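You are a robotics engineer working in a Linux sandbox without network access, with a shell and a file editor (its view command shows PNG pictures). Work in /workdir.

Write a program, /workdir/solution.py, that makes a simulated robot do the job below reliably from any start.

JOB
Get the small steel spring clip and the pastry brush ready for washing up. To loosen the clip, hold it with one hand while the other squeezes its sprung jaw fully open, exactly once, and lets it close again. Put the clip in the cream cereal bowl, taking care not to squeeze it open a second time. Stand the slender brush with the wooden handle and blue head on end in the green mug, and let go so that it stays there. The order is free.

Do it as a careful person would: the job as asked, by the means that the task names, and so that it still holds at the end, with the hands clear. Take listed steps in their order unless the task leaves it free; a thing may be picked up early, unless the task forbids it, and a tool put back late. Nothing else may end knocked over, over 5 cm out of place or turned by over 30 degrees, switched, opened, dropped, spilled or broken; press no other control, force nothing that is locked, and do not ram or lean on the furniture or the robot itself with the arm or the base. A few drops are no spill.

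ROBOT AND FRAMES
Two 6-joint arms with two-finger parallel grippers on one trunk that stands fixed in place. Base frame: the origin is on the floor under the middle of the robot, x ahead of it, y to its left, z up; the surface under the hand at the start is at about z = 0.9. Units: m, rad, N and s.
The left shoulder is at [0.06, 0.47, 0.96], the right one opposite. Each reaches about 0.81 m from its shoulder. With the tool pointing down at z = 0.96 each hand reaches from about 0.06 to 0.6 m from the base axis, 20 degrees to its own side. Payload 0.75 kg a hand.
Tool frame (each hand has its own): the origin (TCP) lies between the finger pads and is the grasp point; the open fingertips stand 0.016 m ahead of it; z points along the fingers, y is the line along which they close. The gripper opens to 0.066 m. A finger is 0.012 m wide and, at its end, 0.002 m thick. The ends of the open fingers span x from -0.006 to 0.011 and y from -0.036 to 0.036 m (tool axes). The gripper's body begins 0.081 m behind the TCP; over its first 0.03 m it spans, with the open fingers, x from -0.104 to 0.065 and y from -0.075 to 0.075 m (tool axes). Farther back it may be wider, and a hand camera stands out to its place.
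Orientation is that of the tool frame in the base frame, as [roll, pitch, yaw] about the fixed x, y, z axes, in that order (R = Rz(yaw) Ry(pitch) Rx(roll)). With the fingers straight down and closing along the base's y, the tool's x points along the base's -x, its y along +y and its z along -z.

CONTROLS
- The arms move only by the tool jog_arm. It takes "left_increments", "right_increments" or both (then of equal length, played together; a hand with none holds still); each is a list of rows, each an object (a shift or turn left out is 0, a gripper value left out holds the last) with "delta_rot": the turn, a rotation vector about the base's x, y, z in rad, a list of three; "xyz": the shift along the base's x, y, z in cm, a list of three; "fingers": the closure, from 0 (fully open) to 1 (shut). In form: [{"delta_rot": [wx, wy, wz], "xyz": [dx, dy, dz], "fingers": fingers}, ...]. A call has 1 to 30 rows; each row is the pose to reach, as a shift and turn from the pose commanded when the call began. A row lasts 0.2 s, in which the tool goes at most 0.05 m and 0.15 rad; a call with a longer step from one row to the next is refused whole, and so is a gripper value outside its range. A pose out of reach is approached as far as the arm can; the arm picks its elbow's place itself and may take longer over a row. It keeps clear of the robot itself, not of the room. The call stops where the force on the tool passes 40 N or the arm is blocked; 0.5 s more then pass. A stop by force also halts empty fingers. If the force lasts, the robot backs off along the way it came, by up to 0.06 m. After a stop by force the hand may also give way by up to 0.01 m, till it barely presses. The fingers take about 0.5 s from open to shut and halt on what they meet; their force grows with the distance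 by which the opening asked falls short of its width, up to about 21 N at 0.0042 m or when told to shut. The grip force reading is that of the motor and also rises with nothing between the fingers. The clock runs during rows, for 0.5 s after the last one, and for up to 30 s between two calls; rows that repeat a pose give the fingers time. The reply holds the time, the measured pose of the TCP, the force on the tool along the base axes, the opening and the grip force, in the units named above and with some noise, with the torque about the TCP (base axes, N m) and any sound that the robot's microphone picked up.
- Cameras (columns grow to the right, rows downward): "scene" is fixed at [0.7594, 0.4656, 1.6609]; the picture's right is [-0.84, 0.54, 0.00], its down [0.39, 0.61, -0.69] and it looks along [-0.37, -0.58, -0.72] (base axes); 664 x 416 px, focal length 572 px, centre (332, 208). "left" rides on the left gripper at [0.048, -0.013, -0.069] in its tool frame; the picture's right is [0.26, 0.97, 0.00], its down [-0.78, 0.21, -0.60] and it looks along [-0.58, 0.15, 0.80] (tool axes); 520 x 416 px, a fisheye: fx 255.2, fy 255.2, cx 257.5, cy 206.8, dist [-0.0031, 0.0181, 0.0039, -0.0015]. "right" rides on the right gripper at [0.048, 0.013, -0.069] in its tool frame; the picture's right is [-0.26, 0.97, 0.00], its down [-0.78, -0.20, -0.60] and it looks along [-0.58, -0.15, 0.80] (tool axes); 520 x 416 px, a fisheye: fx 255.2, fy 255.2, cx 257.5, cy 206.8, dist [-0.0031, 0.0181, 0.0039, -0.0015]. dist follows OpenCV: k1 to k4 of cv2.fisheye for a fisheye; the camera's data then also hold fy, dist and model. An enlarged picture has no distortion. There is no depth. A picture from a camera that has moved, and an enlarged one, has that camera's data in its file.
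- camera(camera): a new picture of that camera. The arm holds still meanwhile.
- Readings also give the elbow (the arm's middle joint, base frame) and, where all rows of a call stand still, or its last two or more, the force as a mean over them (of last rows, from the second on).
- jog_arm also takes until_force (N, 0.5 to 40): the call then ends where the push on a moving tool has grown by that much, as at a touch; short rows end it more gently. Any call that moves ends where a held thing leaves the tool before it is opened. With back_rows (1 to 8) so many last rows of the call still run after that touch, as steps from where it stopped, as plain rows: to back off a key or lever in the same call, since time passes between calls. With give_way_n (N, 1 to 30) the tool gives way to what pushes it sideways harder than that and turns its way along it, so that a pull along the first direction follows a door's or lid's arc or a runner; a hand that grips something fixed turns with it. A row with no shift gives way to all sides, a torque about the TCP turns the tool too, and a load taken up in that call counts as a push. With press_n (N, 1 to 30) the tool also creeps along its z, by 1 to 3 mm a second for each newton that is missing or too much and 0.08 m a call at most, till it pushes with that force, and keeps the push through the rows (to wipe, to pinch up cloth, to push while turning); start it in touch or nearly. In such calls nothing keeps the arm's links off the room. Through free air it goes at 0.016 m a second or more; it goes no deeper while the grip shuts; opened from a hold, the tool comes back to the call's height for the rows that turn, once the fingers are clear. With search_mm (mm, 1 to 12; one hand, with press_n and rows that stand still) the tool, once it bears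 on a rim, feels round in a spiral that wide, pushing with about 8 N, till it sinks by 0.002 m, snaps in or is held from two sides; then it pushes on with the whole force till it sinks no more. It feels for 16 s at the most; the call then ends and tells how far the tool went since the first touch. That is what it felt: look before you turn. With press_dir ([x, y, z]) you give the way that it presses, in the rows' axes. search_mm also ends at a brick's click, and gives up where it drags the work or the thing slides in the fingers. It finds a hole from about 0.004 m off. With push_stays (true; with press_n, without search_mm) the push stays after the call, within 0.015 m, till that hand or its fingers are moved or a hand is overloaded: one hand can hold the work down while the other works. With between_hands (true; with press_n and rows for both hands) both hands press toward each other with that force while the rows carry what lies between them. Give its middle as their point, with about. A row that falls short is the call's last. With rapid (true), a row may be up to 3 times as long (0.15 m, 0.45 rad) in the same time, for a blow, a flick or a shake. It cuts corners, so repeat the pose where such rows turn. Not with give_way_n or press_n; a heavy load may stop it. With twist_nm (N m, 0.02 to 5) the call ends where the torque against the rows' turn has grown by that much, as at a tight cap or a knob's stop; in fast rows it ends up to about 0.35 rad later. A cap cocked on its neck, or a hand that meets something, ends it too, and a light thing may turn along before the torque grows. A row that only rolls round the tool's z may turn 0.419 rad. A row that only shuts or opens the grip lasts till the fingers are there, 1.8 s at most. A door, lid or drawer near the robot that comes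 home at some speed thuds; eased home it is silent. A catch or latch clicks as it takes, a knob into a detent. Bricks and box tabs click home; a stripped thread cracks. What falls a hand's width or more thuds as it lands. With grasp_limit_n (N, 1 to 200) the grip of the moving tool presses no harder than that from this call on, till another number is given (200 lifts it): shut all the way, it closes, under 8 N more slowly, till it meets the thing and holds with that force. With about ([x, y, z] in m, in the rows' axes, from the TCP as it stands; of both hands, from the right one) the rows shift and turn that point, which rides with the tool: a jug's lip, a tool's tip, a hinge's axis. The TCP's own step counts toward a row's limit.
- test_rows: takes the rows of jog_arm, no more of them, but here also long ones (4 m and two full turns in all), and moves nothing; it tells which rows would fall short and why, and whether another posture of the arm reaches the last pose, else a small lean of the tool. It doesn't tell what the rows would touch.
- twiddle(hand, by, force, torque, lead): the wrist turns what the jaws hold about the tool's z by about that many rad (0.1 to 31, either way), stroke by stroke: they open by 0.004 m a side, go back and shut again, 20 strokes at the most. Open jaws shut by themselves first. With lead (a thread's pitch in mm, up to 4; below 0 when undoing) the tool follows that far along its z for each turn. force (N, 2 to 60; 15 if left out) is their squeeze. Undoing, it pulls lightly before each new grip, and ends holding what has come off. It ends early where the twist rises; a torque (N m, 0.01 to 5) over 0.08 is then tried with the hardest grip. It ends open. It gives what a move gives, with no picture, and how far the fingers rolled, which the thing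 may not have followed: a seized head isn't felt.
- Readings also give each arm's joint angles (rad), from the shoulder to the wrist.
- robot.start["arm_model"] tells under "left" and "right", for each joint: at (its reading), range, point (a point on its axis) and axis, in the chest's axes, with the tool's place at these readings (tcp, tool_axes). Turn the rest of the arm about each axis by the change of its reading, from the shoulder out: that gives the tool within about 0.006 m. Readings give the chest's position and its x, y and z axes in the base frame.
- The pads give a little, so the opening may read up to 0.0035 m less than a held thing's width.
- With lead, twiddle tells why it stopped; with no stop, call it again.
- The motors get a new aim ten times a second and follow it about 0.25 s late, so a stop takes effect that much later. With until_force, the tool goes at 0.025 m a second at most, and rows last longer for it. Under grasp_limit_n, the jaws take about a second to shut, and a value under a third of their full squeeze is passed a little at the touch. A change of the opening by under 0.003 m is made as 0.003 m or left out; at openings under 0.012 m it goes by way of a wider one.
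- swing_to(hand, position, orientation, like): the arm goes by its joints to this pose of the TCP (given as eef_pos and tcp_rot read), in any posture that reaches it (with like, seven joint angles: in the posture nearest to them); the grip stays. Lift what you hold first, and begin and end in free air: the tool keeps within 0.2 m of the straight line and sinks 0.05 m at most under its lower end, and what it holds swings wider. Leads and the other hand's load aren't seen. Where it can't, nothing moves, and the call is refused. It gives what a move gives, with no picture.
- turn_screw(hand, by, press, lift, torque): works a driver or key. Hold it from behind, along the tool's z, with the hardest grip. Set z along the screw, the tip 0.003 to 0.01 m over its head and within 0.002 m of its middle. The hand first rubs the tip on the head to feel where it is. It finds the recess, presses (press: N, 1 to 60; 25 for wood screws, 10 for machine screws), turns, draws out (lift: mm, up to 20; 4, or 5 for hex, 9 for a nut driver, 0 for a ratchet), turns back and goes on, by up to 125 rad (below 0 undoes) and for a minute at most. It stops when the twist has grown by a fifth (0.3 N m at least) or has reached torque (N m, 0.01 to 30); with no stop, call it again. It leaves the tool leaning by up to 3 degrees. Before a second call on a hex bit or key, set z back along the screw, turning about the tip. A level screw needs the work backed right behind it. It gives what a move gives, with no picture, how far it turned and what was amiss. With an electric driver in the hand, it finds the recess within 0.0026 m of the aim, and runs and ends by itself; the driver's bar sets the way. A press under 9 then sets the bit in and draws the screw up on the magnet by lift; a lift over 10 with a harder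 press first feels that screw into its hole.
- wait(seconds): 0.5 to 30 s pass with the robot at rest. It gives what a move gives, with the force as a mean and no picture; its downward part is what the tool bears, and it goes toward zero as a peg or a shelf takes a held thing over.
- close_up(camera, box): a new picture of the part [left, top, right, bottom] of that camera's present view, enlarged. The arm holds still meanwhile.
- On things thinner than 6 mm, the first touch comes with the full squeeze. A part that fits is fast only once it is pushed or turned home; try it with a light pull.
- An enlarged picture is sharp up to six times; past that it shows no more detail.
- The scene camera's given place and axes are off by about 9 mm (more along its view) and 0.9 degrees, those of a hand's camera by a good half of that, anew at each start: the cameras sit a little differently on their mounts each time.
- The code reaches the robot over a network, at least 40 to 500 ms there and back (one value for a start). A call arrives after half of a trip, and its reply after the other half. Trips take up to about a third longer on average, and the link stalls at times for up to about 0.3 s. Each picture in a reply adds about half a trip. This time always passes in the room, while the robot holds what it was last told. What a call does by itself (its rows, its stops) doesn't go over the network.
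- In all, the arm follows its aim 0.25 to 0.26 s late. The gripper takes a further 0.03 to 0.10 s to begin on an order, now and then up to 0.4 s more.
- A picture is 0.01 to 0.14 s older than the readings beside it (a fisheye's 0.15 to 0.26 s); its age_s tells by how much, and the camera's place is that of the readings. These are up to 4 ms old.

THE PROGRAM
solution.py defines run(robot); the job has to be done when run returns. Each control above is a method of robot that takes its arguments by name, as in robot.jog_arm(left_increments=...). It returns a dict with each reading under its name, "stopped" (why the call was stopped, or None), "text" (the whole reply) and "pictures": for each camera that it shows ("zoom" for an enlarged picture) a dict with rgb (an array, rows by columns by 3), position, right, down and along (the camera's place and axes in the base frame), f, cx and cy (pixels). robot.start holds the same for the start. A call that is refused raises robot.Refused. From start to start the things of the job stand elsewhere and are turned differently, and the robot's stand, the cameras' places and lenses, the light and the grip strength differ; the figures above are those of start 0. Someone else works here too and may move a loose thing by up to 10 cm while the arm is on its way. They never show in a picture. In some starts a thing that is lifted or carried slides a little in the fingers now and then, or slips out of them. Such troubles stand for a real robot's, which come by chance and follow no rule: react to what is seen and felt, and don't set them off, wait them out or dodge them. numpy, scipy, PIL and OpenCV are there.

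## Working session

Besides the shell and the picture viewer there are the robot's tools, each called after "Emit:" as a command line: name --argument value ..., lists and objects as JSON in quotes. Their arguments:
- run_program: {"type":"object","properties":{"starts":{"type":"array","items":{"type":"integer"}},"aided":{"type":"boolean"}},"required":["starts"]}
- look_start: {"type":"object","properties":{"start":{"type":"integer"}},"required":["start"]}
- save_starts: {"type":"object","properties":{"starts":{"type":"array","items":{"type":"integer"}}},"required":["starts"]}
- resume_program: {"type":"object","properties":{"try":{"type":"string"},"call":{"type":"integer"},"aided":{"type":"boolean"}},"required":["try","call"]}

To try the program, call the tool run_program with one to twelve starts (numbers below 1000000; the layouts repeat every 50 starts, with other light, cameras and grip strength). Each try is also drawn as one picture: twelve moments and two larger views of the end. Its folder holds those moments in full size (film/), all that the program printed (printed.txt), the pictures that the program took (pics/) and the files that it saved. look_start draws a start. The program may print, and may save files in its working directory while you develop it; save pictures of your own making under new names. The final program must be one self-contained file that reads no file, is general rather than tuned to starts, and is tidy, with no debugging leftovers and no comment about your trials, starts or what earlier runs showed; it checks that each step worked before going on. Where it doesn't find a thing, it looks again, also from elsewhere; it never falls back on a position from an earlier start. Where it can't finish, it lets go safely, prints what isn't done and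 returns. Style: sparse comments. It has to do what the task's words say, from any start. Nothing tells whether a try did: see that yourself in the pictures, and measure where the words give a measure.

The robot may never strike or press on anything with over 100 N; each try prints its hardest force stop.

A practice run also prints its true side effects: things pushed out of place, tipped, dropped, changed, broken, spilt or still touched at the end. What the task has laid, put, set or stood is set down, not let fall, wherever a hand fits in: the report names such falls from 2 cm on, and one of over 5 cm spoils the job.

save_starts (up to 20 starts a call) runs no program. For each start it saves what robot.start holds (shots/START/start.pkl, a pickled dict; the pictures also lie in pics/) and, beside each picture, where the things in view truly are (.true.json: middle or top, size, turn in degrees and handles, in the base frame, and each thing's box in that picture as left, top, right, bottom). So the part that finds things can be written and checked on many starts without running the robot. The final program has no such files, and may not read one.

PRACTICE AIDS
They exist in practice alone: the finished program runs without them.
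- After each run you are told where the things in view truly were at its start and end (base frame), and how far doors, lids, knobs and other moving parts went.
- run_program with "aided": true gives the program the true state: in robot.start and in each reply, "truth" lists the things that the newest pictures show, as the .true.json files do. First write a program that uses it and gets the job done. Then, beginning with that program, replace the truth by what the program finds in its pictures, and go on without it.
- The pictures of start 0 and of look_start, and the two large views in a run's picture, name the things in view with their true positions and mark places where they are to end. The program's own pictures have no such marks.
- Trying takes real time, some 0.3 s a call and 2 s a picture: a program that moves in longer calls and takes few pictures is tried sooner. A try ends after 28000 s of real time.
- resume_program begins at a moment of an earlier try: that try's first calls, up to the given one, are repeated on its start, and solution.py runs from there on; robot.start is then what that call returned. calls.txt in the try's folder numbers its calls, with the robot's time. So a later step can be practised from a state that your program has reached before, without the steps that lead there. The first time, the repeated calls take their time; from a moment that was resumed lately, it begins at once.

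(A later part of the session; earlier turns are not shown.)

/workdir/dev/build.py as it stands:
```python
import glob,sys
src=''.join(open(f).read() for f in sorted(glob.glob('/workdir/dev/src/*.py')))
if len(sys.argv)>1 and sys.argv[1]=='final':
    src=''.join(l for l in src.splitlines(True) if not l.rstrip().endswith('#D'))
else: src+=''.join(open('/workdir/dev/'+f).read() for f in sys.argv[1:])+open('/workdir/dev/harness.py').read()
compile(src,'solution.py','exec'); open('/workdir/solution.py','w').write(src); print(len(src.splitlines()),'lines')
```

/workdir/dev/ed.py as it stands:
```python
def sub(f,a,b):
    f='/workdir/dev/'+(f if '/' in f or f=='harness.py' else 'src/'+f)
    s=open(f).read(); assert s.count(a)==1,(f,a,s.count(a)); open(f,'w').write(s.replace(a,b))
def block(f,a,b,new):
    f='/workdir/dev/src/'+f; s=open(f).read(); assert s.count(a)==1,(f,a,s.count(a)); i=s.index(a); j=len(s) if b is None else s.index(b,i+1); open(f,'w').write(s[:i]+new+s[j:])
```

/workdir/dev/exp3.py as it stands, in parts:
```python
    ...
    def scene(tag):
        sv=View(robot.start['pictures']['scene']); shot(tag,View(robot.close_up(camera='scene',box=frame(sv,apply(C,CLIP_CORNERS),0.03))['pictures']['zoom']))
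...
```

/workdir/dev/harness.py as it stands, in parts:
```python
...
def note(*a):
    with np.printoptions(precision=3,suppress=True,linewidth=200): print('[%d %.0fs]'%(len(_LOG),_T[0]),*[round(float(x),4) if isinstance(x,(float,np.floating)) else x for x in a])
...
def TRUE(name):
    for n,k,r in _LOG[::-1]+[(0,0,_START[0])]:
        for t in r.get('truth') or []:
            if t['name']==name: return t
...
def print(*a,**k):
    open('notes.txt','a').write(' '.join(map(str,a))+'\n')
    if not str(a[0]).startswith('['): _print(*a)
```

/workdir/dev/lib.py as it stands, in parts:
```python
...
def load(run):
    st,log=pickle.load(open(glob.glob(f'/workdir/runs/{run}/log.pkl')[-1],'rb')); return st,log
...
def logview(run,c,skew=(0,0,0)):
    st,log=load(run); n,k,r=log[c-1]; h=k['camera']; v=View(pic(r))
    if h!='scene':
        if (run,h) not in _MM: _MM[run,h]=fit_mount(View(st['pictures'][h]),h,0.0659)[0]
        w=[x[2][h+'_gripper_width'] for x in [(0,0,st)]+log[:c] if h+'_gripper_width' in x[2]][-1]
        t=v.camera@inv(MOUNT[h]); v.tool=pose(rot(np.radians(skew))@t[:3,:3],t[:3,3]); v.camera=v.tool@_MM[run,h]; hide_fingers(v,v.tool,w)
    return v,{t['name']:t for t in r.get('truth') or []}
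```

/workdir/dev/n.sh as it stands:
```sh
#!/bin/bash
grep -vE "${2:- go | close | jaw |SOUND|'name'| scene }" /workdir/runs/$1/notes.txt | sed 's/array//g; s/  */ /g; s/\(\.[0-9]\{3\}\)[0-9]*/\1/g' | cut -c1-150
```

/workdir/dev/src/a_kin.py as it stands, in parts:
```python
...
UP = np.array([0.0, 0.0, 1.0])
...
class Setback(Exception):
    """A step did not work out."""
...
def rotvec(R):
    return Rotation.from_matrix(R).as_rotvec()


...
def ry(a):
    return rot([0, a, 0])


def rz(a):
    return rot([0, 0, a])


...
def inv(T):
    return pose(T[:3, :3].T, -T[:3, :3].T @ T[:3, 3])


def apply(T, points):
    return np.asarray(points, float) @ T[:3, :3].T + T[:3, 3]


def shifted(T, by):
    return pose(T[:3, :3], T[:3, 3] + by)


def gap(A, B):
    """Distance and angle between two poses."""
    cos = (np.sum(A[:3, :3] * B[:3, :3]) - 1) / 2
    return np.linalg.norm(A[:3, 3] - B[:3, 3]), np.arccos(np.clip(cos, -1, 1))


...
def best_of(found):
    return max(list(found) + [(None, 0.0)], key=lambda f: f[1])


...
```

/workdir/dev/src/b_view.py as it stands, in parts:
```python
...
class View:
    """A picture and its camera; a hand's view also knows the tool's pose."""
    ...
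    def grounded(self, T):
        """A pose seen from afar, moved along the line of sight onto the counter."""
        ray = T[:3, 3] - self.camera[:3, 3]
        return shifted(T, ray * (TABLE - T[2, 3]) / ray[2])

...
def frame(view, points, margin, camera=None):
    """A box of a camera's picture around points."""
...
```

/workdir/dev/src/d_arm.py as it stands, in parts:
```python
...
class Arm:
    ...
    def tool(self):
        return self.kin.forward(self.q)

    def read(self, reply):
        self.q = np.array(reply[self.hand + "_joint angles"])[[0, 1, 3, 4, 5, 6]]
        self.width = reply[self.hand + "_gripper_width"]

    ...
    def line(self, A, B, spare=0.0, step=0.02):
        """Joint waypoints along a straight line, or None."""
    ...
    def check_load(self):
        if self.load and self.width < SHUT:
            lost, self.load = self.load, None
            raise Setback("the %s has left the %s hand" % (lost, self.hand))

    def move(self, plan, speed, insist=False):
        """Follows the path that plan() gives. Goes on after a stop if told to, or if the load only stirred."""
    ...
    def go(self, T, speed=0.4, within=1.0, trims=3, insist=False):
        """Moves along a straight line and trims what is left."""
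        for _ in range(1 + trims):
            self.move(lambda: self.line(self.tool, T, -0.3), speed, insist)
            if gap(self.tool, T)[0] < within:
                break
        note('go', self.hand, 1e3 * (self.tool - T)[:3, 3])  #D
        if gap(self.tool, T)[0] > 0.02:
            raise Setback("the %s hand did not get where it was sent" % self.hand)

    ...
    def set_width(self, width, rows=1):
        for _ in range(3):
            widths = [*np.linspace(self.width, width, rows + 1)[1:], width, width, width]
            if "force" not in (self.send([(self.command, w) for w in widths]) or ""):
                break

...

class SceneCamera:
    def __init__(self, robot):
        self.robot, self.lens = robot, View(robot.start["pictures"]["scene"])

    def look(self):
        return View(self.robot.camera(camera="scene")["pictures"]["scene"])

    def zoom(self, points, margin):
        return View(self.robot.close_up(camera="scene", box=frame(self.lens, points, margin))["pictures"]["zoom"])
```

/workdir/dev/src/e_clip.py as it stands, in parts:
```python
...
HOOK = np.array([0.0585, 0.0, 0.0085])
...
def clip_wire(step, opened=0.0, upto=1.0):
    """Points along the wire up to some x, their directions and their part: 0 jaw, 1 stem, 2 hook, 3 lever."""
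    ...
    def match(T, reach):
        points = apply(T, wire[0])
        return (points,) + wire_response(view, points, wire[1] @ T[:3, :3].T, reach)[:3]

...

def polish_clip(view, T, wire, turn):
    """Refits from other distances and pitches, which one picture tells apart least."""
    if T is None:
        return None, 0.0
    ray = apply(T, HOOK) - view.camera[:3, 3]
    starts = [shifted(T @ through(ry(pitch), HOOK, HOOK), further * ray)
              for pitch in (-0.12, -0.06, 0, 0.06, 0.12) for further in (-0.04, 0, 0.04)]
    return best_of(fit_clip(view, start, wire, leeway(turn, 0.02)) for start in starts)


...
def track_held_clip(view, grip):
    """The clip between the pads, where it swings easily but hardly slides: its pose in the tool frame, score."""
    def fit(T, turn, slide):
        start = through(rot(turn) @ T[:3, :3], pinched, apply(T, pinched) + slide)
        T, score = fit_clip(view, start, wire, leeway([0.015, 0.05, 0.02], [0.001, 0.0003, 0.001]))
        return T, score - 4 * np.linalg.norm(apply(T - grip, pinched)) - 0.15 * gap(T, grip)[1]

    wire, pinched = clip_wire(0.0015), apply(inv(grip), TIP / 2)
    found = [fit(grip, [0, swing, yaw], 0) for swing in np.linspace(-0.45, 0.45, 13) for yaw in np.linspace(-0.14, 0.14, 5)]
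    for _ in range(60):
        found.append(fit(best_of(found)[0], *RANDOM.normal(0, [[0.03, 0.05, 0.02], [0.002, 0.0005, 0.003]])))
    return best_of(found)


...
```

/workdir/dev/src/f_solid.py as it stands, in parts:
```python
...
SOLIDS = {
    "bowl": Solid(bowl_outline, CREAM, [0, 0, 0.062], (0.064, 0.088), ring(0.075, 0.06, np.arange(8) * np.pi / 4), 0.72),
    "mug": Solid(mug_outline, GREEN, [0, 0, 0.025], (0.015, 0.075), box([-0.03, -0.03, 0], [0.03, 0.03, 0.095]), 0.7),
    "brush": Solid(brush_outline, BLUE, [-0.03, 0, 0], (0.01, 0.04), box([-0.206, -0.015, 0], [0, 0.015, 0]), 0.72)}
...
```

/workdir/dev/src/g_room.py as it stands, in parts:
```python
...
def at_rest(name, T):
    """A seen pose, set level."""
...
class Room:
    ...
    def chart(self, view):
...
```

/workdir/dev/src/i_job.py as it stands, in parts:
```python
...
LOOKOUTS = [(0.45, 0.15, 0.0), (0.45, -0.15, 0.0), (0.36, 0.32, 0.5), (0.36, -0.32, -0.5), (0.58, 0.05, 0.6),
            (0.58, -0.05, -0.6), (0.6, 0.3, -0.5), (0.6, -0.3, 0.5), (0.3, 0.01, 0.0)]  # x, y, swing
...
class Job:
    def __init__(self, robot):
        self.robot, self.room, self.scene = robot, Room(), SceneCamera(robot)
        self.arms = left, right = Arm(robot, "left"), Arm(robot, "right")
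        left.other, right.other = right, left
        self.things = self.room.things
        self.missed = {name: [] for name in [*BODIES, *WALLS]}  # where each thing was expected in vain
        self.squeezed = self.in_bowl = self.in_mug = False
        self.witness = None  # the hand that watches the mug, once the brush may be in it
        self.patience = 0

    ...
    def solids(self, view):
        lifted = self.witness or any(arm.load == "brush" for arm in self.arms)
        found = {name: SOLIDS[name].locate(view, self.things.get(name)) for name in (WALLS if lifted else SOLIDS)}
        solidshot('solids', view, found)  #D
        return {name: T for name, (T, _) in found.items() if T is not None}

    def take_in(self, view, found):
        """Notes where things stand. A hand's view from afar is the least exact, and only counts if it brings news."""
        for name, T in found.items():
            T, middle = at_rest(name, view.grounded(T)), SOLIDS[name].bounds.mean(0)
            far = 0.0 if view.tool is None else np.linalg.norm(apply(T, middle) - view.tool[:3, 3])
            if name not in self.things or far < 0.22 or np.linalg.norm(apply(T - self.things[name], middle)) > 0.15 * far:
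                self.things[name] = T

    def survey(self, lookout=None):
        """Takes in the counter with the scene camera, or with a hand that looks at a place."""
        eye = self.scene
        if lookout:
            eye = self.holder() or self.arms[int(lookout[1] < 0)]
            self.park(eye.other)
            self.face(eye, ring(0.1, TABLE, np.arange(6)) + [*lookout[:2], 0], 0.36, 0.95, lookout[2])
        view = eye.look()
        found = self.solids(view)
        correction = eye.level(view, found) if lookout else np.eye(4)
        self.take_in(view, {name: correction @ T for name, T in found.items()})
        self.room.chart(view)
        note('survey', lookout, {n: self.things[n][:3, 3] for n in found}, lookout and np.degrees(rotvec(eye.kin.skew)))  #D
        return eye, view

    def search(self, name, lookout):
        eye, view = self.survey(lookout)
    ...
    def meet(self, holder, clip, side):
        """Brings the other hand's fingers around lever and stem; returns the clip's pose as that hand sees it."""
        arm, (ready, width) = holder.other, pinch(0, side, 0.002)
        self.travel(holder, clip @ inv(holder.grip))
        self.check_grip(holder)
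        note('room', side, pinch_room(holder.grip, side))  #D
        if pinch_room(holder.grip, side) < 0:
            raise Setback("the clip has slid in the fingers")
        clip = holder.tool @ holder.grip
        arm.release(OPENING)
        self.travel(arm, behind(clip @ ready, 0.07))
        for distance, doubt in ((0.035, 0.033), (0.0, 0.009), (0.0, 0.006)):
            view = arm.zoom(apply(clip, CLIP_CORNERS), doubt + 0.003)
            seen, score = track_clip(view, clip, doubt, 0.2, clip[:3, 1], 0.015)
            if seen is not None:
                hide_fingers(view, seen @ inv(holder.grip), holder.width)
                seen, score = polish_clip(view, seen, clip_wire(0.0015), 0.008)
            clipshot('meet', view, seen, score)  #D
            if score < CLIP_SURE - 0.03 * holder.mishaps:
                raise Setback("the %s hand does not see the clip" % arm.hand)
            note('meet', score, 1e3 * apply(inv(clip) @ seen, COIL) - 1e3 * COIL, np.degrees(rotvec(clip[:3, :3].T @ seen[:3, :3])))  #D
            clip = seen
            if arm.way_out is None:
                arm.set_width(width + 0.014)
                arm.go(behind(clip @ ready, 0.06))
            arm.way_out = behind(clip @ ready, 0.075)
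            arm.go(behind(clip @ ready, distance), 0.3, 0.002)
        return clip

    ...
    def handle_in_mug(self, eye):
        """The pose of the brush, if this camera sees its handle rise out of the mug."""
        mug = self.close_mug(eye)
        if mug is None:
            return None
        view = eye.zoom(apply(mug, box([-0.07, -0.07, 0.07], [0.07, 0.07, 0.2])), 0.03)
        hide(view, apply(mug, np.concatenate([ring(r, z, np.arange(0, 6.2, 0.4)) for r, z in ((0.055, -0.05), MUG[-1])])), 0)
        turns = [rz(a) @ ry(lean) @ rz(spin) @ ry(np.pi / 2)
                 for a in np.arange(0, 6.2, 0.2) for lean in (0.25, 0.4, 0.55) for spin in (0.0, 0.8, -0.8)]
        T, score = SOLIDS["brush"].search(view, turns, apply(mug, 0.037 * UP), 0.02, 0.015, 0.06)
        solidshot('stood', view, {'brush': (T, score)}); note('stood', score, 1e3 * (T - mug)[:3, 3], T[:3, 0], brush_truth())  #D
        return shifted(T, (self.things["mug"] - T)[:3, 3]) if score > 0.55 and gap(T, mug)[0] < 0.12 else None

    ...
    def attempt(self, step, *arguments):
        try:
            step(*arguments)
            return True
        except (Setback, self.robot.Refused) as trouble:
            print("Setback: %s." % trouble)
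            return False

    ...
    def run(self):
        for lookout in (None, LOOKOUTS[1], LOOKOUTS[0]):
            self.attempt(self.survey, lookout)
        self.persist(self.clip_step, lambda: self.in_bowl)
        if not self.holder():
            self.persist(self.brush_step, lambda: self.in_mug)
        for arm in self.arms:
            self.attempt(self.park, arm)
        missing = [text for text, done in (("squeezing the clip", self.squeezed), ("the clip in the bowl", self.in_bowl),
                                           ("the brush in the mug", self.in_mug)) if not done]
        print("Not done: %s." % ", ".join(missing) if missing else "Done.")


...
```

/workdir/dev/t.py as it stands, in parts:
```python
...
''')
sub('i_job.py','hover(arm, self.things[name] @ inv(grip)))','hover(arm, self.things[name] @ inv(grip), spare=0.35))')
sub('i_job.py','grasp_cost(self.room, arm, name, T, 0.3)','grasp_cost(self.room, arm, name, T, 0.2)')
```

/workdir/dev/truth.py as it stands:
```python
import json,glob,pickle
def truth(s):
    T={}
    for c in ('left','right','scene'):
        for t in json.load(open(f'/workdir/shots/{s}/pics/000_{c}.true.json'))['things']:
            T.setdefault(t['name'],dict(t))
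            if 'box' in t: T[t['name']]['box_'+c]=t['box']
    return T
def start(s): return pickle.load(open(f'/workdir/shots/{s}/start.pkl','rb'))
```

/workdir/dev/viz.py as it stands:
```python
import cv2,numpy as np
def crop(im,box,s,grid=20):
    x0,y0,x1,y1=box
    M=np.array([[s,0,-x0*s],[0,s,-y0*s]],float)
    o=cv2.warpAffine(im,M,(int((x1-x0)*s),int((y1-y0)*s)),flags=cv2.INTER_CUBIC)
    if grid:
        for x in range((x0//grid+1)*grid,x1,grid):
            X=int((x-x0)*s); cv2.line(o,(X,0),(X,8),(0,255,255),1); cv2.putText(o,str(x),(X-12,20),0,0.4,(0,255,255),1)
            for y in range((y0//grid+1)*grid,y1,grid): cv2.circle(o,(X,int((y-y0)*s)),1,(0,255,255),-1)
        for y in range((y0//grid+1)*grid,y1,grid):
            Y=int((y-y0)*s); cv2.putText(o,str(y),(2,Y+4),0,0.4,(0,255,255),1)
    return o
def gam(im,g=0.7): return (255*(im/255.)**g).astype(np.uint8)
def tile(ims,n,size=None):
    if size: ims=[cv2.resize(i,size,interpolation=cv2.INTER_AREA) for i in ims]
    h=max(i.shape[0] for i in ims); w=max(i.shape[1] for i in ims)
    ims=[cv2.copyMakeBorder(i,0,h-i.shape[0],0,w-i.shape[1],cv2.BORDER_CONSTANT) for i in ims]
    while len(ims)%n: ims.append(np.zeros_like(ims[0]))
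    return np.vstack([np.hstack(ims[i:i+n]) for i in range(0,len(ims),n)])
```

```bash
cd /workdir/dev; cat > /tmp/e1.py <<'E'
from ed import *
sub('e_clip.py','def polish_clip(view, T, wire, turn):','def polish_clip(view, T, wire, turn, depth=0.04):')
sub('e_clip.py','''for further in (-0.04, 0, 0.04)]''','''for further in np.arange(-depth, depth + 0.01, 0.04)]''')
sub('i_job.py','clip[:3, 1], 0.015)','clip[:3, 1], 0.015, upto=0.04)')
sub('i_job.py','polish_clip(view, seen, clip_wire(0.0015), 0.008)','polish_clip(view, seen, clip_wire(0.0015), 0.008, depth=0.12)')
sub('d_arm.py','''        """Moves along a straight line and trims what is left."""
        for _ in range(1 + trims):
            self.move(lambda: self.line(self.tool, T, -0.3), speed, insist)
''','''        """Moves along a straight line and trims what is left."""
        resting = self.other.tool
        for _ in range(1 + trims):
            self.move(lambda: self.line(self.tool, T, -0.3), speed, insist)
            if not insist and gap(self.other.tool, resting)[0] > 0.006:
                raise Setback("the hands touch each other")
''')
block('d_arm.py','class SceneCamera:',None,'''class SceneCamera:
    def __init__(self, robot):
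        self.robot, self.lens = robot, View(robot.start["pictures"]["scene"])

    def view_of(self, picture):
        view = View(picture)
        view.camera = self.lens.camera
        return view

    def look(self):
        return self.view_of(self.robot.camera(camera="scene")["pictures"]["scene"])

    def zoom(self, points, margin):
        part = frame(self.lens, points, margin)
        return self.view_of(self.robot.close_up(camera="scene", box=part)["pictures"]["zoom"])
''')
block('i_job.py','    def take_in(self','    def survey','''    def take_in(self, view, found):
        """Notes where things stand. A hand's view from afar is inexact, and only counts if it brings news."""
        for name, T in found.items():
            T, middle = at_rest(name, view.grounded(T)), SOLIDS[name].bounds.mean(0)
            far = 0.0 if view.tool is None else np.linalg.norm(apply(T, middle) - view.tool[:3, 3])
            offset = apply(T - self.things[name], middle) if name in self.things else None
            if offset is None or far < 0.22 or np.linalg.norm(offset) > 0.15 * far:
                self.things[name] = T
            if offset is not None:
                self.offsets.append(offset * [1, 1, 0])

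    def first_look(self):
        """Takes in the counter from three sides; what the hands see corrects the scene camera's place."""
        view = self.scene.look()
        self.take_in(view, self.solids(view))
        for lookout in LOOKOUTS[1::-1]:
            self.attempt(self.survey, lookout)
        if len(self.offsets) > 2:
            view.camera = self.scene.lens.camera = shifted(view.camera, 0.7 * np.median(self.offsets, 0))
        self.take_in(view, self.solids(view))
        self.room.chart(view)
        note('first', 1e3 * np.array(self.offsets), {n: T[:3, 3] for n, T in self.things.items()})  #D

''')
sub('i_job.py','''        self.squeezed = self.in_bowl''','''        self.offsets = []  # of each sighting from the one before
        self.squeezed = self.in_bowl''')
sub('i_job.py','''        for lookout in (None, LOOKOUTS[1], LOOKOUTS[0]):
            self.attempt(self.survey, lookout)
''','''        self.first_look()
''')
sub('i_job.py','''        turns = [rz(a) @ ry(lean) @ rz(spin) @ ry(np.pi / 2)
                 for a in np.arange(0, 6.2, 0.2) for lean in (0.25, 0.4, 0.55) for spin in (0.0, 0.8, -0.8)]
        T, score = SOLIDS["brush"].search(view, turns, apply(mug, 0.037 * UP), 0.02, 0.015, 0.06)
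''','''        leans = np.array([rz(a) @ ry(lean) for a in np.arange(0, 6.2, 0.2) for lean in (0.25, 0.4, 0.55)])
        T, score = best_of(SOLIDS["brush"].search(view, leans @ rz(spin) @ ry(np.pi / 2), apply(mug, 0.037 * UP),
                                                  0.02, 0.015, 0.06) for spin in (0.0, 0.5, -0.5, 1.1, -1.1))
''')
E
PYTHONPATH=. python /tmp/e1.py; cat hc0.py hc.py; python - <<'E'
import pickle,glob,numpy as np
R=[]
for d in sorted(glob.glob('/workdir/runs/01[2-9]*')):
    s,L=pickle.load(open(d+'/log.pkl','rb')); last=s
    for i,(n,k,r) in enumerate(L):
        if n!='jog_arm': continue
        o='left' if 'right_increments' in k else 'right'
        R.append((round(1e3*np.linalg.norm(np.subtract(r[o+'_eef_pos'],last[o+'_eef_pos'])),1),d[-11:],i+1,o)); last=r
print(sorted(R)[::-1][:30])
E
```

```text
from lib import *
import lib,re
K=[]
for d in sorted(glob.glob('/workdir/runs/01[1234]_*')):
    run=d.split('/')[-1]
    try: st,log=load(run)
    except Exception as e: print(run,e); continue
    ld=lib.load; lib.load=lambda r,x=(st,log):x
    for l in open(d+'/notes.txt'):
        m=re.match(r'\[(\d+) \d+s\] grip (\S+) (\S+) \[(.*)\] \[(.*)\]',l)
        if not m: continue
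        c=int(m[1]); v,tr=logview(run,c); v.camera=inv(v.tool)@v.camera
        hook=np.array(m[4].split(),float)/1e3; R=rot(np.radians(np.array(m[5].split(),float)))@ry(np.pi).T
        K.append((run,c,float(m[2]),through(R,HOOK,hook),dict(v.__dict__),tr.get('wire hanging clip')))
    lib.load=ld
pickle.dump(K,open('hc.pkl','wb')); print(len(K))
from lib import *
K=pickle.load(open('hc.pkl','rb')); prev=None; ims=[]; import re; S=[]
np.set_printoptions(precision=0)
for run,c,sc,G,d,tr in K:
    if not re.search(sys.argv[1],run): continue
    v=View.__new__(View); v.__dict__.update(d)
    hook=apply(G,HOOK); coil=hook[0]<-0.03
    if coil: g=seated('clip',G)
    elif prev!=(run,coil): g=through(ry(np.pi-0.35),HOOK,[0.0035,0,0.005])
    if prev!=(run,coil): print('\n',run,end=' ')
    prev=(run,coil); t=time.time(); T,s=track_held_clip(v,g)
    g2=between(g,T,0.6 if gap(g,T)[1]<0.14 else 1.0); sl=np.linalg.norm(apply(g2-g,CLIP_CORNERS),axis=1).max(); g=g2
    print('%.2f>%.2f z%.0f p%.0f s%.0f |'%(sc,s,1e3*apply(T,HOOK)[2],np.degrees(rotvec(T[:3,:3]@ry(np.pi)))[1],1e3*sl),end=' '); S.append(s)
    if s<0.45 or s<sc-0.06:
        im=clipdraw(v,T,'%s %d %.2f'%(run[9:],c,s)); ims.append(cv2.resize(im,None,fx=260/max(im.shape),fy=260/max(im.shape),interpolation=cv2.INTER_AREA))
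print(np.mean(S),np.min(S)); cv2.imwrite(sys.argv[2],tile(ims[:36],6))
[(np.float64(10.0), '018_start84', 91, 'left'), (np.float64(7.6), '018_start84', 96, 'left'), (np.float64(6.0), '015_start28', 63, 'left'), (np.float64(4.6), '018_start84', 92, 'left'), (np.float64(4.4), '018_start84', 101, 'left'), (np.float64(4.2), '018_start84', 94, 'left'), (np.float64(4.2), '015_start28', 67, 'left'), (np.float64(4.2), '/014_start9', 108, 'right'), (np.float64(3.7), '012_start15', 219, 'right'), (np.float64(3.5), '015_start28', 73, 'left'), (np.float64(3.5), '012_start26', 79, 'left'), (np.float64(3.3), '016_start34', 95, 'right'), (np.float64(3.3), '015_start28', 81, 'left'), (np.float64(3.3), '014_start12', 11, 'right'), (np.float64(3.2), '013_start26', 85, 'right'), (np.float64(3.1), '013_start32', 31, 'right'), (np.float64(3.1), '013_start27', 82, 'right'), (np.float64(3.0), '018_start84', 98, 'left'), (np.float64(3.0), '018_start46', 31, 'left'), (np.float64(3.0), '015_start34', 95, 'right'), (np.float64(3.0), '014_start18', 29, 'left'), (np.float64(3.0), '013_start43', 2, 'right'), (np.float64(2.9), '012_start15', 214, 'right'), (np.float64(2.8), '015_start28', 90, 'right'), (np.float64(2.8), '014_start20', 30, 'left'), (np.float64(2.8), '013_start47', 27, 'left'), (np.float64(2.8), '013_start14', 59, 'left'), (np.float64(2.8), '012_start15', 87, 'right'), (np.float64(2.8), '/014_start6', 93, 'right'), (np.float64(2.7), '018_start84', 102, 'left')]
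```

```bash
cd /workdir/dev; export OMP_NUM_THREADS=1 OPENBLAS_NUM_THREADS=1; cat > /tmp/e1.py <<'E'
from ed import *
sub('e_clip.py','''    found = [fit(grip, [0, swing, yaw], 0) for swing in np.linspace(-0.45, 0.45, 13) for yaw in np.linspace(-0.14, 0.14, 5)]
''','''    swings = np.linspace(-0.6, 0.6, 17)
    found = [fit(grip, [0, swing, yaw], 0) for swing in swings for yaw in np.linspace(-0.14, 0.14, 5)]
    found += [fit(grip, [0, swing, 0], slide * grip[:3, 0]) for swing in swings for slide in (-0.006, 0.006, 0.012)]
''')
E
PYTHONPATH=. python /tmp/e1.py; sed -i 's/01\[1234\]_/01[8]_/' hc0.py; python hc0.py; time python hc.py 018 v.png; ./n.sh 018_start75 | grep -E "grip|Setb"
```

```text
75

 018_start46 0.52>0.51 z7 p-23 s4 | 0.47>0.47 z7 p-23 s1 | 0.49>0.49 z8 p-23 s2 | 0.56>0.56 z7 p-23 s1 | 0.57>0.57 z7 p-23 s0 | 
 018_start48 0.53>0.54 z6 p-23 s3 | 0.57>0.58 z6 p-22 s1 | 0.55>0.55 z5 p-26 s3 | 0.54>0.54 z6 p-25 s1 | 0.55>0.56 z5 p-25 s1 | 
 018_start49 0.55>0.56 z4 p-22 s3 | 0.54>0.55 z3 p-24 s2 | 0.54>0.55 z4 p-23 s1 | 0.54>0.54 z4 p-23 s1 | 0.54>0.53 z5 p-23 s1 | 
 018_start50 0.55>0.55 z4 p-21 s1 | 0.56>0.55 z5 p-22 s1 | 0.56>0.56 z5 p-24 s3 | 0.54>0.54 z5 p-24 s1 | 0.54>0.54 z5 p-24 s0 | 
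 018_start51 0.58>0.53 z6 p-2 s23 | 0.51>0.52 z7 p-12 s14 | 0.55>0.56 z7 p-12 s0 | 0.56>0.56 z7 p-12 s1 | 0.57>0.56 z9 p-11 s1 | 
 018_start53 0.60>0.56 z9 p-6 s15 | 0.56>0.55 z8 p-6 s0 | 0.54>0.54 z8 p-8 s1 | 0.55>0.55 z8 p-9 s1 | 0.56>0.55 z6 p-10 s1 | 
 018_start60 0.56>0.53 z4 p-4 s23 | 0.57>0.56 z5 p-4 s1 | 0.51>0.51 z6 p-14 s15 | 0.55>0.55 z4 p-14 s1 | 0.54>0.54 z5 p-13 s1 | 
 018_start69 0.57>0.56 z5 p-25 s4 | 0.50>0.50 z6 p-25 s2 | 0.51>0.51 z6 p-24 s1 | 0.51>0.52 z6 p-24 s1 | 0.58>0.58 z7 p-24 s0 | 0.50>0.50 z6 p-24 s1 | 0.51>0.50 z5 p-25 s2 | 0.48>0.48 z5 p-26 s1 | 0.47>0.46 z5 p-25 s0 | 
 018_start75 0.57>0.57 z4 p-19 s1 | 0.47>0.46 z4 p-20 s0 | 0.48>0.47 z4 p-25 s5 | 0.51>0.51 z-1 p-33 s11 | 0.56>0.57 z-1 p-33 s0 | 0.55>0.55 z-2 p-33 s1 | 0.52>0.52 z-3 p-34 s1 | 
 018_start84 0.36>0.37 z23 p11 s4 | 
 018_start84 0.50>0.50 z5 p-18 s2 | 0.47>0.47 z0 p-29 s17 | 0.53>0.53 z-0 p-29 s0 | 0.49>0.49 z4 p-29 s5 | 0.44>0.48 z-1 p-30 s4 | 0.29>0.43 z-4 p-60 s41 | 0.39>0.51 z-7 p-61 s2 | 0.54>0.53 z-10 p-61 s3 | 0.53>0.27 z-8 p-63 s7 | 0.53>0.28 z-7 p-65 s6 | 0.53>0.32 z-5 p-63 s2 | 0.51>0.31 z-5 p-69 s3 | 0.51>0.33 z-3 p-72 s4 | 
 018_start92 0.53>0.53 z5 p-24 s5 | 0.56>0.56 z6 p-28 s5 | 0.50>0.50 z8 p-35 s15 | 0.51>0.51 z8 p-35 s1 | 0.51>0.51 z9 p-35 s1 | 
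 018_start95 0.58>0.61 z4 p-20 s1 | 0.56>0.56 z5 p-22 s2 | 0.56>0.56 z4 p-21 s1 | 0.55>0.55 z4 p-21 s0 | 0.55>0.55 z4 p-21 s1 | 0.5136157926285029 0.26860819472777725
[27 57s] grip 0.569 0.011 [3.159 0.066 3.288] [ 0.502 -23.181 -0.028]
[29 67s] grip 0.474 0.011 [3.233 0.349 3.009] [ 0.913 -23.226 0.014]
[60 133s] grip 0.481 0.011 [3.557 0.584 2.901] [ 1.622 -24.562 2.184]
[64 150s] grip 0.514 0.011 [ 5.719 0.744 -1.189] [ 4.469 -33.462 7.511]
Setback: the clip has slid in the fingers.
[65 150s] grip 0.560 0.011 [ 5.65 0.852 -1.099] [ 5.426 -33.153 7.448]
[68 164s] grip 0.545 0.011 [ 5.367 0.783 -2.22 ] [ 5.472 -33.225 7.316]
[74 176s] grip 0.520 0.011 [ 5.603 0.743 -2.235] [ 5.298 -33.62 7.455]
[101 239s] bgrip 0.832 (([-3.908, 0.188, 1.371]), ([ 1.01 , -7.179, 0.79 ]))
real	5m20.038s
user	5m19.358s
sys	0m0.672s
```

```bash
cd /workdir/dev; export OMP_NUM_THREADS=1 OPENBLAS_NUM_THREADS=1; for s in 51 53 60 92; do ./n.sh 018_start$s | grep -E " grip| meet" | head -4; done; cat > hd.py <<'E'
from lib import *
import re,lib
from multiprocessing import Pool
def one(d):
    run=d.split('/')[-1]; x=load(run); lib.load=lambda r:x; L=open(d+'/notes.txt').read().splitlines(); out=run
    for i,l in enumerate(L):
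        m=re.match(r'\[(\d+) \d+s\] grip (\S+) (\S+) \[(.*)\] \[(.*)\]',l)
        if not m: continue
        g=np.r_[eval(L[i+1].split("'name'")[1]),[[0,0,0,1]]]; v,_=lib.logview(run,int(m[1])); v.camera=inv(v.tool)@v.camera
        T,s=track_held_clip(v,g); out+=' %.2f p%.0f>%.2f p%.0f z%.0f|'%(float(m[2]),float(m[5].split()[1]),s,np.degrees(rotvec(T[:3,:3]@ry(np.pi)))[1],1e3*apply(T,HOOK)[2])
        if out.count('|')>=int(sys.argv[2]): break
    lib.load=load
    return out
if __name__=='__main__':
    for o in Pool(2).map(one,sorted(glob.glob('/workdir/runs/'+sys.argv[1]))): print(o)
E
time python hd.py '018*' 2
```

```text
[26 58s] grip 0.578 0.011 [2.524 0.067 5.585] [-0.398 -3.575 -0.087]
[28 69s] grip 0.511 0.011 [0.846 0.033 6.008] [ 0.118 -8.225 0.661]
[30 76s] meet 0.581 [-11.227 5.643 -14.901] [ 0.476 -1.599 -0.362]
[34 84s] meet 0.655 [-1.223 -3.222 0.031] [-0.847 0.01 -0.528]
[26 60s] grip 0.604 0.011 [1.615 0.066 8.155] [ 1.133 -6.569 0.969]
[28 72s] grip 0.555 0.011 [ 1.373 -0.052 8.286] [ 1.551 -6.572 1.47 ]
[30 80s] meet 0.607 [ 0.829 -6.759 12.928] [ 1.981 -4.407 0.822]
[35 91s] meet 0.635 [-0.805 -1.878 -0.608] [-1.569 0.884 0.87 ]
[26 57s] grip 0.565 0.011 [2.963 0.019 4.965] [ 0.172 -4.986 0.365]
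[28 66s] grip 0.565 0.011 [2.535 0.299 4.268] [ 0.282 -5.226 0.399]
[30 74s] meet 0.668 [-3.638 -3.142 -8.277] [-1.795 -1.743 -1.263]
[35 84s] meet 0.660 [-0.168 -0.844 0.256] [-1.904 0.263 -1.652]
[27 55s] grip 0.530 0.012 [4.32 0.058 6.248] [ 0.226 -24.116 1.896]
[29 66s] grip 0.564 0.012 [3.875 0.021 6.658] [ -0.336 -25.911 1.734]
[31 75s] meet 0.609 [-2.819 11.171 -9.517] [ 0.831 -2.197 1.357]
[36 84s] meet 0.674 [-0.601 0.392 -0.045] [ 0.18 -0.181 0.846]
018_start46 0.52 p-23>0.52 p-23 z8| 0.47 p-23>0.47 p-23 z8|
018_start48 0.53 p-23>0.53 p-23 z4| 0.57 p-23>0.57 p-22 z5|
018_start49 0.55 p-23>0.55 p-22 z5| 0.54 p-24>0.54 p-24 z5|
018_start50 0.55 p-21>0.55 p-21 z4| 0.56 p-21>0.58 p-22 z4|
018_start51 0.58 p-4>0.58 p-1 z6| 0.51 p-8>0.51 p-11 z8|
018_start53 0.60 p-7>0.61 p-6 z8| 0.56 p-7>0.56 p-7 z8|
018_start60 0.56 p-5>0.57 p-4 z5| 0.57 p-5>0.56 p-6 z4|
018_start69 0.57 p-24>0.56 p-25 z5| 0.50 p-24>0.51 p-24 z6|
018_start75 0.57 p-23>0.57 p-23 z3| 0.47 p-23>0.47 p-27 z4|
018_start84 0.36 p5>0.36 p9 z22| 0.50 p-20>0.49 p-18 z5|
018_start92 0.53 p-24>0.53 p-24 z6| 0.56 p-26>0.56 p-28 z6|
018_start95 0.58 p-21>0.59 p-19 z5| 0.56 p-22>0.57 p-22 z5|
real	1m9.446s
user	1m56.387s
sys	0m17.517s
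```

```bash
cd /workdir/dev; cat > slip.py <<'E'

# practice only: let the clip fall once, to exercise the recovery
_check=Job.check_grip
def _check2(self,arm):
    if arm.load=='clip':
        self.n=getattr(self,'n',0)+1
        if self.n==1+int(1e4*abs(self.robot.start['left_eef_pos'][0]))%3:
            arm.set_width(0.018); arm.set_width(0.0); self.scene.look(); note('FELL',self.n,TRUE('wire hanging clip')); arm.check_load()
    return _check(self,arm)
Job.check_grip=_check2
E
python build.py slip.py
```

```text
1957 lines
```

Emit:
run_program --starts '[52,58,71,78,80,85,87,88]' --aided true

```text
start 52: the program ran to its end; ended at 482 s after 201 calls; force stops 0; side effects: none; picture: runs/019_start52/film.png
truly, at the start (base frame, m): wire hanging clip middle [0.274, 0.172, 0.906], turned -93.0 degrees; clip jaw middle [0.25, 0.173, 0.925], turned to -20.0 degrees (shut -20.0, open 24.0); used cereal bowl middle [0.626, 0.06, 0.934], turned -89.0 degrees; oil brush middle [0.354, -0.102, 0.906], turned 23.0 degrees; used mug middle [0.535, -0.125, 0.947], turned 110.0 degrees; burnt milk pan middle [0.565, -0.35, 0.949], turned -82.0 degrees; used teaspoon middle [0.56, 0.26, 0.907], turned -10.0 degrees; cutlery unit drawer middle [0.498, 0.17, 0.777], slid to 0.0 (shut 0.0, open 0.565)
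truly, at the end (base frame, m): wire hanging clip middle [0.631, 0.041, 0.929], turned -58.0 degrees; clip jaw middle [0.616, 0.064, 0.914], turned to -20.0 degrees (shut -20.0, open 24.0); used cereal bowl middle [0.625, 0.059, 0.934], turned -90.0 degrees; oil brush middle [0.567, -0.121, 1.003], turned -142.0 degrees; dial middle [0.565, -0.56, 0.948], turned to 0.0 degrees (shut 0.0, open 355.0); burnt milk pan middle [0.565, -0.35, 0.949], turned -82.0 degrees; kitchen timer middle [0.565, -0.56, 0.917], turned -90.0 degrees
truly, parts that move: clip jaw turns from -20 (shut) to 24 (open) degrees: -20 at the start, -20 to 24 on the way, -20 at the end; cutlery unit drawer slides from 0 (shut) to 565 (open) mm: 0 at the start, 0 to 0 on the way, 0 at the end; dial turns from 0 (shut) to 355 (open) degrees: 0 at the start, 0 to 0 on the way, 0 at the end
Setback: the clip has left the left hand.
Setback: the brush is not where it was.
Setback: the brush has left the right hand.
Done.

start 58: the program ran to its end; ended at 966 s after 461 calls; force stops 0; side effects: clip on the floor; picture: runs/019_start58/film.png
truly, at the start (base frame, m): wire hanging clip middle [0.386, 0.194, 0.906], turned -27.0 degrees; clip jaw middle [0.375, 0.172, 0.925], turned to -20.0 degrees (shut -20.0, open 24.0); used cereal bowl middle [0.684, 0.179, 0.934], turned 88.0 degrees; oil brush middle [0.328, -0.122, 0.906], turned -41.0 degrees; mug top [0.503, -0.015, 0.907], turned 115.0 degrees; dial middle [0.565, -0.46, 0.948], turned to 0.0 degrees (shut 0.0, open 355.0); used mug middle [0.496, 0.001, 0.947], turned 115.0 degrees; kitchen timer middle [0.565, -0.46, 0.917], turned -90.0 degrees; kettle lid middle [0.644, -0.647, 1.115], turned to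 -0.0 degrees (shut 0.0, open 82.0); burnt milk pan middle [0.565, -0.25, 0.949], turned -82.0 degrees; kettle middle [0.656, -0.672, 1.014], turned -65.0 degrees; kettle switch middle [0.578, -0.735, 0.938], turned to 0.0 degrees (shut 0.0, open 14.0)
truly, at the end (base frame, m): used cereal bowl middle [0.684, 0.179, 0.934], turned 88.0 degrees; oil brush middle [0.518, 0.012, 0.998], turned -121.0 degrees; mug top [0.503, -0.015, 0.907], turned 115.0 degrees; dial middle [0.565, -0.46, 0.948], turned to 0.0 degrees (shut 0.0, open 355.0); kitchen timer middle [0.565, -0.46, 0.917], turned -90.0 degrees; kettle lid middle [0.644, -0.647, 1.115], turned to -0.0 degrees (shut 0.0, open 82.0); used teaspoon middle [0.56, 0.36, 0.907], turned -10.0 degrees
truly, parts that move: clip jaw turns from -20 (shut) to 24 (open) degrees: -20 at the start, -20 to 24 on the way, -20 at the end; dial turns from 0 (shut) to 355 (open) degrees: 0 at the start, 0 to 0 on the way, 0 at the end; kettle lid turns from 0 (shut) to 82 (open) degrees: -0 at the start, -0 to -0 on the way, -0 at the end; kettle switch turns from 0 (shut) to 14 (open) degrees: 0 at the start, 0 to 0 on the way, 0 at the end; cutlery unit drawer slides from 0 (shut) to 565 (open) mm: 0 at the start, 0 to 0 on the way, 0 at the end; left china cupboard door turns from 0 (shut) to 108 (open) degrees: 0 at the start, 0 to 0 on the way, 0 at the end
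Setback: the clip has left the left hand.
Setback: the clip is nowhere to be seen.
Setback: the clip is nowhere to be seen.
Setback: the clip is nowhere to be seen.
Setback: the clip is nowhere to be seen.
Not done: the clip in the bowl.

start 71: the program ran to its end; ended at 404 s after 167 calls; force stops 0; side effects: none; picture: runs/019_start71/film.png
truly, at the start (base frame, m): wire hanging clip middle [0.421, 0.028, 0.906], turned -155.0 degrees; clip jaw middle [0.41, 0.05, 0.925], turned to -20.0 degrees (shut -20.0, open 24.0); used cereal bowl middle [0.58, 0.055, 0.934], turned 4.0 degrees; oil brush middle [0.259, -0.083, 0.906], turned -104.0 degrees; used mug middle [0.525, -0.116, 0.947], turned -77.0 degrees; burnt milk pan middle [0.565, -0.35, 0.949], turned -82.0 degrees; used teaspoon middle [0.56, 0.26, 0.907], turned -10.0 degrees
truly, at the end (base frame, m): wire hanging clip middle [0.598, 0.043, 0.929], turned 139.0 degrees; clip jaw middle [0.575, 0.058, 0.915], turned to -20.0 degrees (shut -20.0, open 24.0); used cereal bowl middle [0.58, 0.055, 0.934], turned 4.0 degrees; oil brush middle [0.546, -0.079, 0.998], turned -138.0 degrees; mug top [0.521, -0.098, 0.907], turned -77.0 degrees; dial middle [0.565, -0.56, 0.948], turned to 0.0 degrees (shut 0.0, open 355.0); burnt milk pan middle [0.565, -0.35, 0.949], turned -82.0 degrees; kitchen timer middle [0.565, -0.56, 0.917], turned -90.0 degrees
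truly, parts that move: clip jaw turns from -20 (shut) to 24 (open) degrees: -20 at the start, -20 to 24 on the way, -20 at the end; dial turns from 0 (shut) to 355 (open) degrees: 0 at the start, 0 to 0 on the way, 0 at the end; cutlery unit drawer slides from 0 (shut) to 565 (open) mm: 0 at the start, 0 to 0 on the way, 0 at the end
Setback: the clip has left the right hand.
Setback: the clip has slid in the fingers.
Setback: the brush lies otherwise than expected.
Setback: the mug stands otherwise than expected.
Done.

start 78: the program ran to its end; ended at 402 s after 151 calls; force stops 0; side effects: none; picture: runs/019_start78/film.png
truly, at the start (base frame, m): wire hanging clip middle [0.405, 0.246, 0.906], turned 47.0 degrees; clip jaw middle [0.423, 0.23, 0.925], turned to -20.0 degrees (shut -20.0, open 24.0); used cereal bowl middle [0.624, 0.111, 0.934], turned -139.0 degrees; oil brush middle [0.3, -0.026, 0.906], turned -100.0 degrees; used mug middle [0.536, -0.079, 0.947], turned 180.0 degrees; burnt milk pan middle [0.565, -0.3, 0.949], turned -82.0 degrees; used teaspoon middle [0.56, 0.31, 0.907], turned -10.0 degrees; cutlery unit drawer middle [0.498, 0.22, 0.777], slid to 0.0 (shut 0.0, open 0.565)
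truly, at the end (base frame, m): wire hanging clip middle [0.654, 0.112, 0.935], turned 0.0 degrees; clip jaw middle [0.633, 0.113, 0.913], turned to -20.0 degrees (shut -20.0, open 24.0); used cereal bowl middle [0.624, 0.111, 0.934], turned -139.0 degrees; oil brush middle [0.586, -0.068, 1.004], turned -164.0 degrees; mug top [0.554, -0.079, 0.907], turned 180.0 degrees; dial middle [0.565, -0.51, 0.948], turned to 0.0 degrees (shut 0.0, open 355.0); kitchen timer middle [0.565, -0.51, 0.917], turned -90.0 degrees; burnt milk pan middle [0.565, -0.3, 0.949], turned -82.0 degrees; used teaspoon middle [0.56, 0.31, 0.907], turned -10.0 degrees; kettle lid middle [0.644, -0.697, 1.115], turned to -0.0 degrees (shut 0.0, open 82.0)
truly, parts that move: clip jaw turns from -20 (shut) to 24 (open) degrees: -20 at the start, -20 to 24 on the way, -20 at the end; cutlery unit drawer slides from 0 (shut) to 565 (open) mm: 0 at the start, 0 to 0 on the way, 0 at the end; dial turns from 0 (shut) to 355 (open) degrees: 0 at the start, 0 to 0 on the way, 0 at the end; kettle lid turns from 0 (shut) to 82 (open) degrees: -0 at the start, -0 to -0 on the way, -0 at the end
Setback: the clip has left the left hand.
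Done.

start 80: the program ran to its end; ended at 496 s after 188 calls; force stops 0; side effects: none; picture: runs/019_start80/film.png
truly, at the start (base frame, m): wire hanging clip middle [0.379, 0.195, 0.906], turned -128.0 degrees; clip jaw middle [0.36, 0.21, 0.925], turned to -20.0 degrees (shut -20.0, open 24.0); used cereal bowl middle [0.633, 0.08, 0.934], turned 11.0 degrees; oil brush middle [0.389, -0.078, 0.906], turned 119.0 degrees; dial middle [0.565, -0.56, 0.948], turned to 0.0 degrees (shut 0.0, open 355.0); kitchen timer middle [0.565, -0.56, 0.917], turned -90.0 degrees; burnt milk pan middle [0.565, -0.35, 0.949], turned -82.0 degrees; used teaspoon middle [0.56, 0.26, 0.907], turned -10.0 degrees; cutlery unit drawer middle [0.498, 0.17, 0.777], slid to 0.0 (shut 0.0, open 0.565); kettle lid middle [0.644, -0.747, 1.115], turned to -0.0 degrees (shut 0.0, open 82.0)
truly, at the end (base frame, m): wire hanging clip middle [0.633, 0.081, 0.941], turned -12.0 degrees; used cereal bowl middle [0.633, 0.08, 0.934], turned 11.0 degrees; oil brush middle [0.561, -0.118, 0.997], turned -130.0 degrees; mug top [0.541, -0.142, 0.907], turned 110.0 degrees; dial middle [0.565, -0.56, 0.948], turned to 0.0 degrees (shut 0.0, open 355.0); kitchen timer middle [0.565, -0.56, 0.917], turned -90.0 degrees; burnt milk pan middle [0.565, -0.35, 0.949], turned -82.0 degrees
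truly, parts that move: clip jaw turns from -20 (shut) to 24 (open) degrees: -20 at the start, -20 to 24 on the way, -20 at the end; dial turns from 0 (shut) to 355 (open) degrees: 0 at the start, 0 to 0 on the way, 0 at the end; cutlery unit drawer slides from 0 (shut) to 565 (open) mm: 0 at the start, 0 to 0 on the way, 0 at the end; kettle lid turns from 0 (shut) to 82 (open) degrees: -0 at the start, -0 to -0 on the way, -0 at the end
Setback: the clip has left the left hand.
Setback: the right hand does not see the clip.
Setback: the hands touch each other.
Setback: the right hand does not see the clip.
Setback: the right hand does not see the clip.
Done.

start 85: the program ran to its end; ended at 361 s after 166 calls; force stops 0; side effects: none; picture: runs/019_start85/film.png
truly, at the start (base frame, m): wire hanging clip middle [0.303, 0.125, 0.906], turned 143.0 degrees; clip jaw middle [0.317, 0.145, 0.925], turned to -20.0 degrees (shut -20.0, open 24.0); used cereal bowl middle [0.595, 0.012, 0.934], turned -158.0 degrees; oil brush middle [0.254, -0.21, 0.906], turned -98.0 degrees; used mug middle [0.504, -0.198, 0.947], turned 166.0 degrees; used teaspoon middle [0.56, 0.16, 0.907], turned -10.0 degrees; cutlery unit drawer middle [0.498, 0.07, 0.777], slid to 0.0 (shut 0.0, open 0.565)
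truly, at the end (base frame, m): wire hanging clip middle [0.604, 0.001, 0.925], turned -58.0 degrees; clip jaw middle [0.587, 0.024, 0.914], turned to -20.0 degrees (shut -20.0, open 24.0); used cereal bowl middle [0.595, 0.012, 0.934], turned -158.0 degrees; oil brush middle [0.554, -0.194, 1.005], turned -167.0 degrees; mug top [0.521, -0.202, 0.907], turned 166.0 degrees; burnt milk pan middle [0.565, -0.45, 0.949], turned -82.0 degrees; dial middle [0.565, -0.66, 0.948], turned to 0.0 degrees (shut 0.0, open 355.0); used mug middle [0.504, -0.198, 0.947], turned 166.0 degrees; kitchen timer middle [0.565, -0.66, 0.917], turned -90.0 degrees
truly, parts that move: clip jaw turns from -20 (shut) to 24 (open) degrees: -20 at the start, -20 to 24 on the way, -20 at the end; cutlery unit drawer slides from 0 (shut) to 565 (open) mm: 0 at the start, 0 to 0 on the way, 0 at the end; dial turns from 0 (shut) to 355 (open) degrees: 0 at the start, 0 to 0 on the way, 0 at the end
Setback: the clip has left the right hand.
Done.

start 87: the program ran to its end; ended at 456 s after 196 calls; force stops 0; side effects: wire hanging clip was let fall 3 cm into its place; picture: runs/019_start87/film.png
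truly, at the start (base frame, m): wire hanging clip middle [0.408, 0.194, 0.906], turned 12.0 degrees; clip jaw middle [0.414, 0.17, 0.925], turned to -20.0 degrees (shut -20.0, open 24.0); used cereal bowl middle [0.563, 0.165, 0.934], turned 172.0 degrees; oil brush middle [0.362, -0.052, 0.906], turned 125.0 degrees; mug top [0.539, -0.022, 0.907], turned 164.0 degrees; dial middle [0.565, -0.51, 0.948], turned to 0.0 degrees (shut 0.0, open 355.0); kitchen timer middle [0.565, -0.51, 0.917], turned -90.0 degrees; used mug middle [0.522, -0.017, 0.947], turned 164.0 degrees; burnt milk pan middle [0.565, -0.3, 0.949], turned -82.0 degrees; kettle lid middle [0.644, -0.697, 1.115], turned to -0.0 degrees (shut 0.0, open 82.0); used teaspoon middle [0.56, 0.31, 0.907], turned -10.0 degrees
truly, at the end (base frame, m): wire hanging clip middle [0.558, 0.173, 0.919], turned 36.0 degrees; clip jaw middle [0.575, 0.152, 0.935], turned to -20.0 degrees (shut -20.0, open 24.0); used cereal bowl middle [0.563, 0.165, 0.934], turned 172.0 degrees; oil brush middle [0.551, 0.009, 1.006], turned -112.0 degrees; mug top [0.539, -0.022, 0.907], turned 164.0 degrees; dial middle [0.565, -0.51, 0.948], turned to 0.0 degrees (shut 0.0, open 355.0); kitchen timer middle [0.565, -0.51, 0.917], turned -90.0 degrees; burnt milk pan middle [0.565, -0.3, 0.949], turned -82.0 degrees; used teaspoon middle [0.56, 0.31, 0.907], turned -10.0 degrees; kettle lid middle [0.644, -0.697, 1.115], turned to -0.0 degrees (shut 0.0, open 82.0)
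truly, parts that move: clip jaw turns from -20 (shut) to 24 (open) degrees: -20 at the start, -20 to 24 on the way, -20 at the end; dial turns from 0 (shut) to 355 (open) degrees: 0 at the start, 0 to 0 on the way, 0 at the end; kettle lid turns from 0 (shut) to 82 (open) degrees: -0 at the start, -0 to -0 on the way, -0 at the end; cutlery unit drawer slides from 0 (shut) to 565 (open) mm: 0 at the start, 0 to 0 on the way, 0 at the end
Setback: the clip has left the left hand.
Setback: the brush lies otherwise than expected.
Done.

start 88: the program ran to its end; ended at 389 s after 150 calls; force stops 0; side effects: none; picture: runs/019_start88/film.png
truly, at the start (base frame, m): wire hanging clip middle [0.412, 0.186, 0.906], turned 21.0 degrees; clip jaw middle [0.421, 0.163, 0.925], turned to -20.0 degrees (shut -20.0, open 24.0); used cereal bowl middle [0.584, 0.087, 0.934], turned -158.0 degrees; oil brush middle [0.362, -0.006, 0.906], turned -40.0 degrees; dial middle [0.615, -0.56, 0.948], turned to 0.0 degrees (shut 0.0, open 355.0); kitchen timer middle [0.615, -0.56, 0.917], turned -90.0 degrees; burnt milk pan middle [0.615, -0.35, 0.949], turned -82.0 degrees; used teaspoon middle [0.61, 0.26, 0.907], turned -10.0 degrees; used mug middle [0.549, -0.104, 0.947], turned 46.0 degrees
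truly, at the end (base frame, m): wire hanging clip middle [0.59, 0.072, 0.927], turned -58.0 degrees; clip jaw middle [0.574, 0.096, 0.914], turned to -20.0 degrees (shut -20.0, open 24.0); used cereal bowl middle [0.584, 0.087, 0.934], turned -158.0 degrees; oil brush middle [0.556, -0.093, 0.997], turned -129.0 degrees; mug top [0.536, -0.117, 0.907], turned 46.0 degrees; dial middle [0.615, -0.56, 0.948], turned to 0.0 degrees (shut 0.0, open 355.0); burnt milk pan middle [0.615, -0.35, 0.949], turned -82.0 degrees; kitchen timer middle [0.615, -0.56, 0.917], turned -90.0 degrees
truly, parts that move: clip jaw turns from -20 (shut) to 24 (open) degrees: -20 at the start, -20 to 24 on the way, -20 at the end; dial turns from 0 (shut) to 355 (open) degrees: 0 at the start, 0 to 0 on the way, 0 at the end; cutlery unit drawer slides from 0 (shut) to 565 (open) mm: 0 at the start, 0 to 0 on the way, 0 at the end
Setback: the clip has left the left hand.
Done.
```

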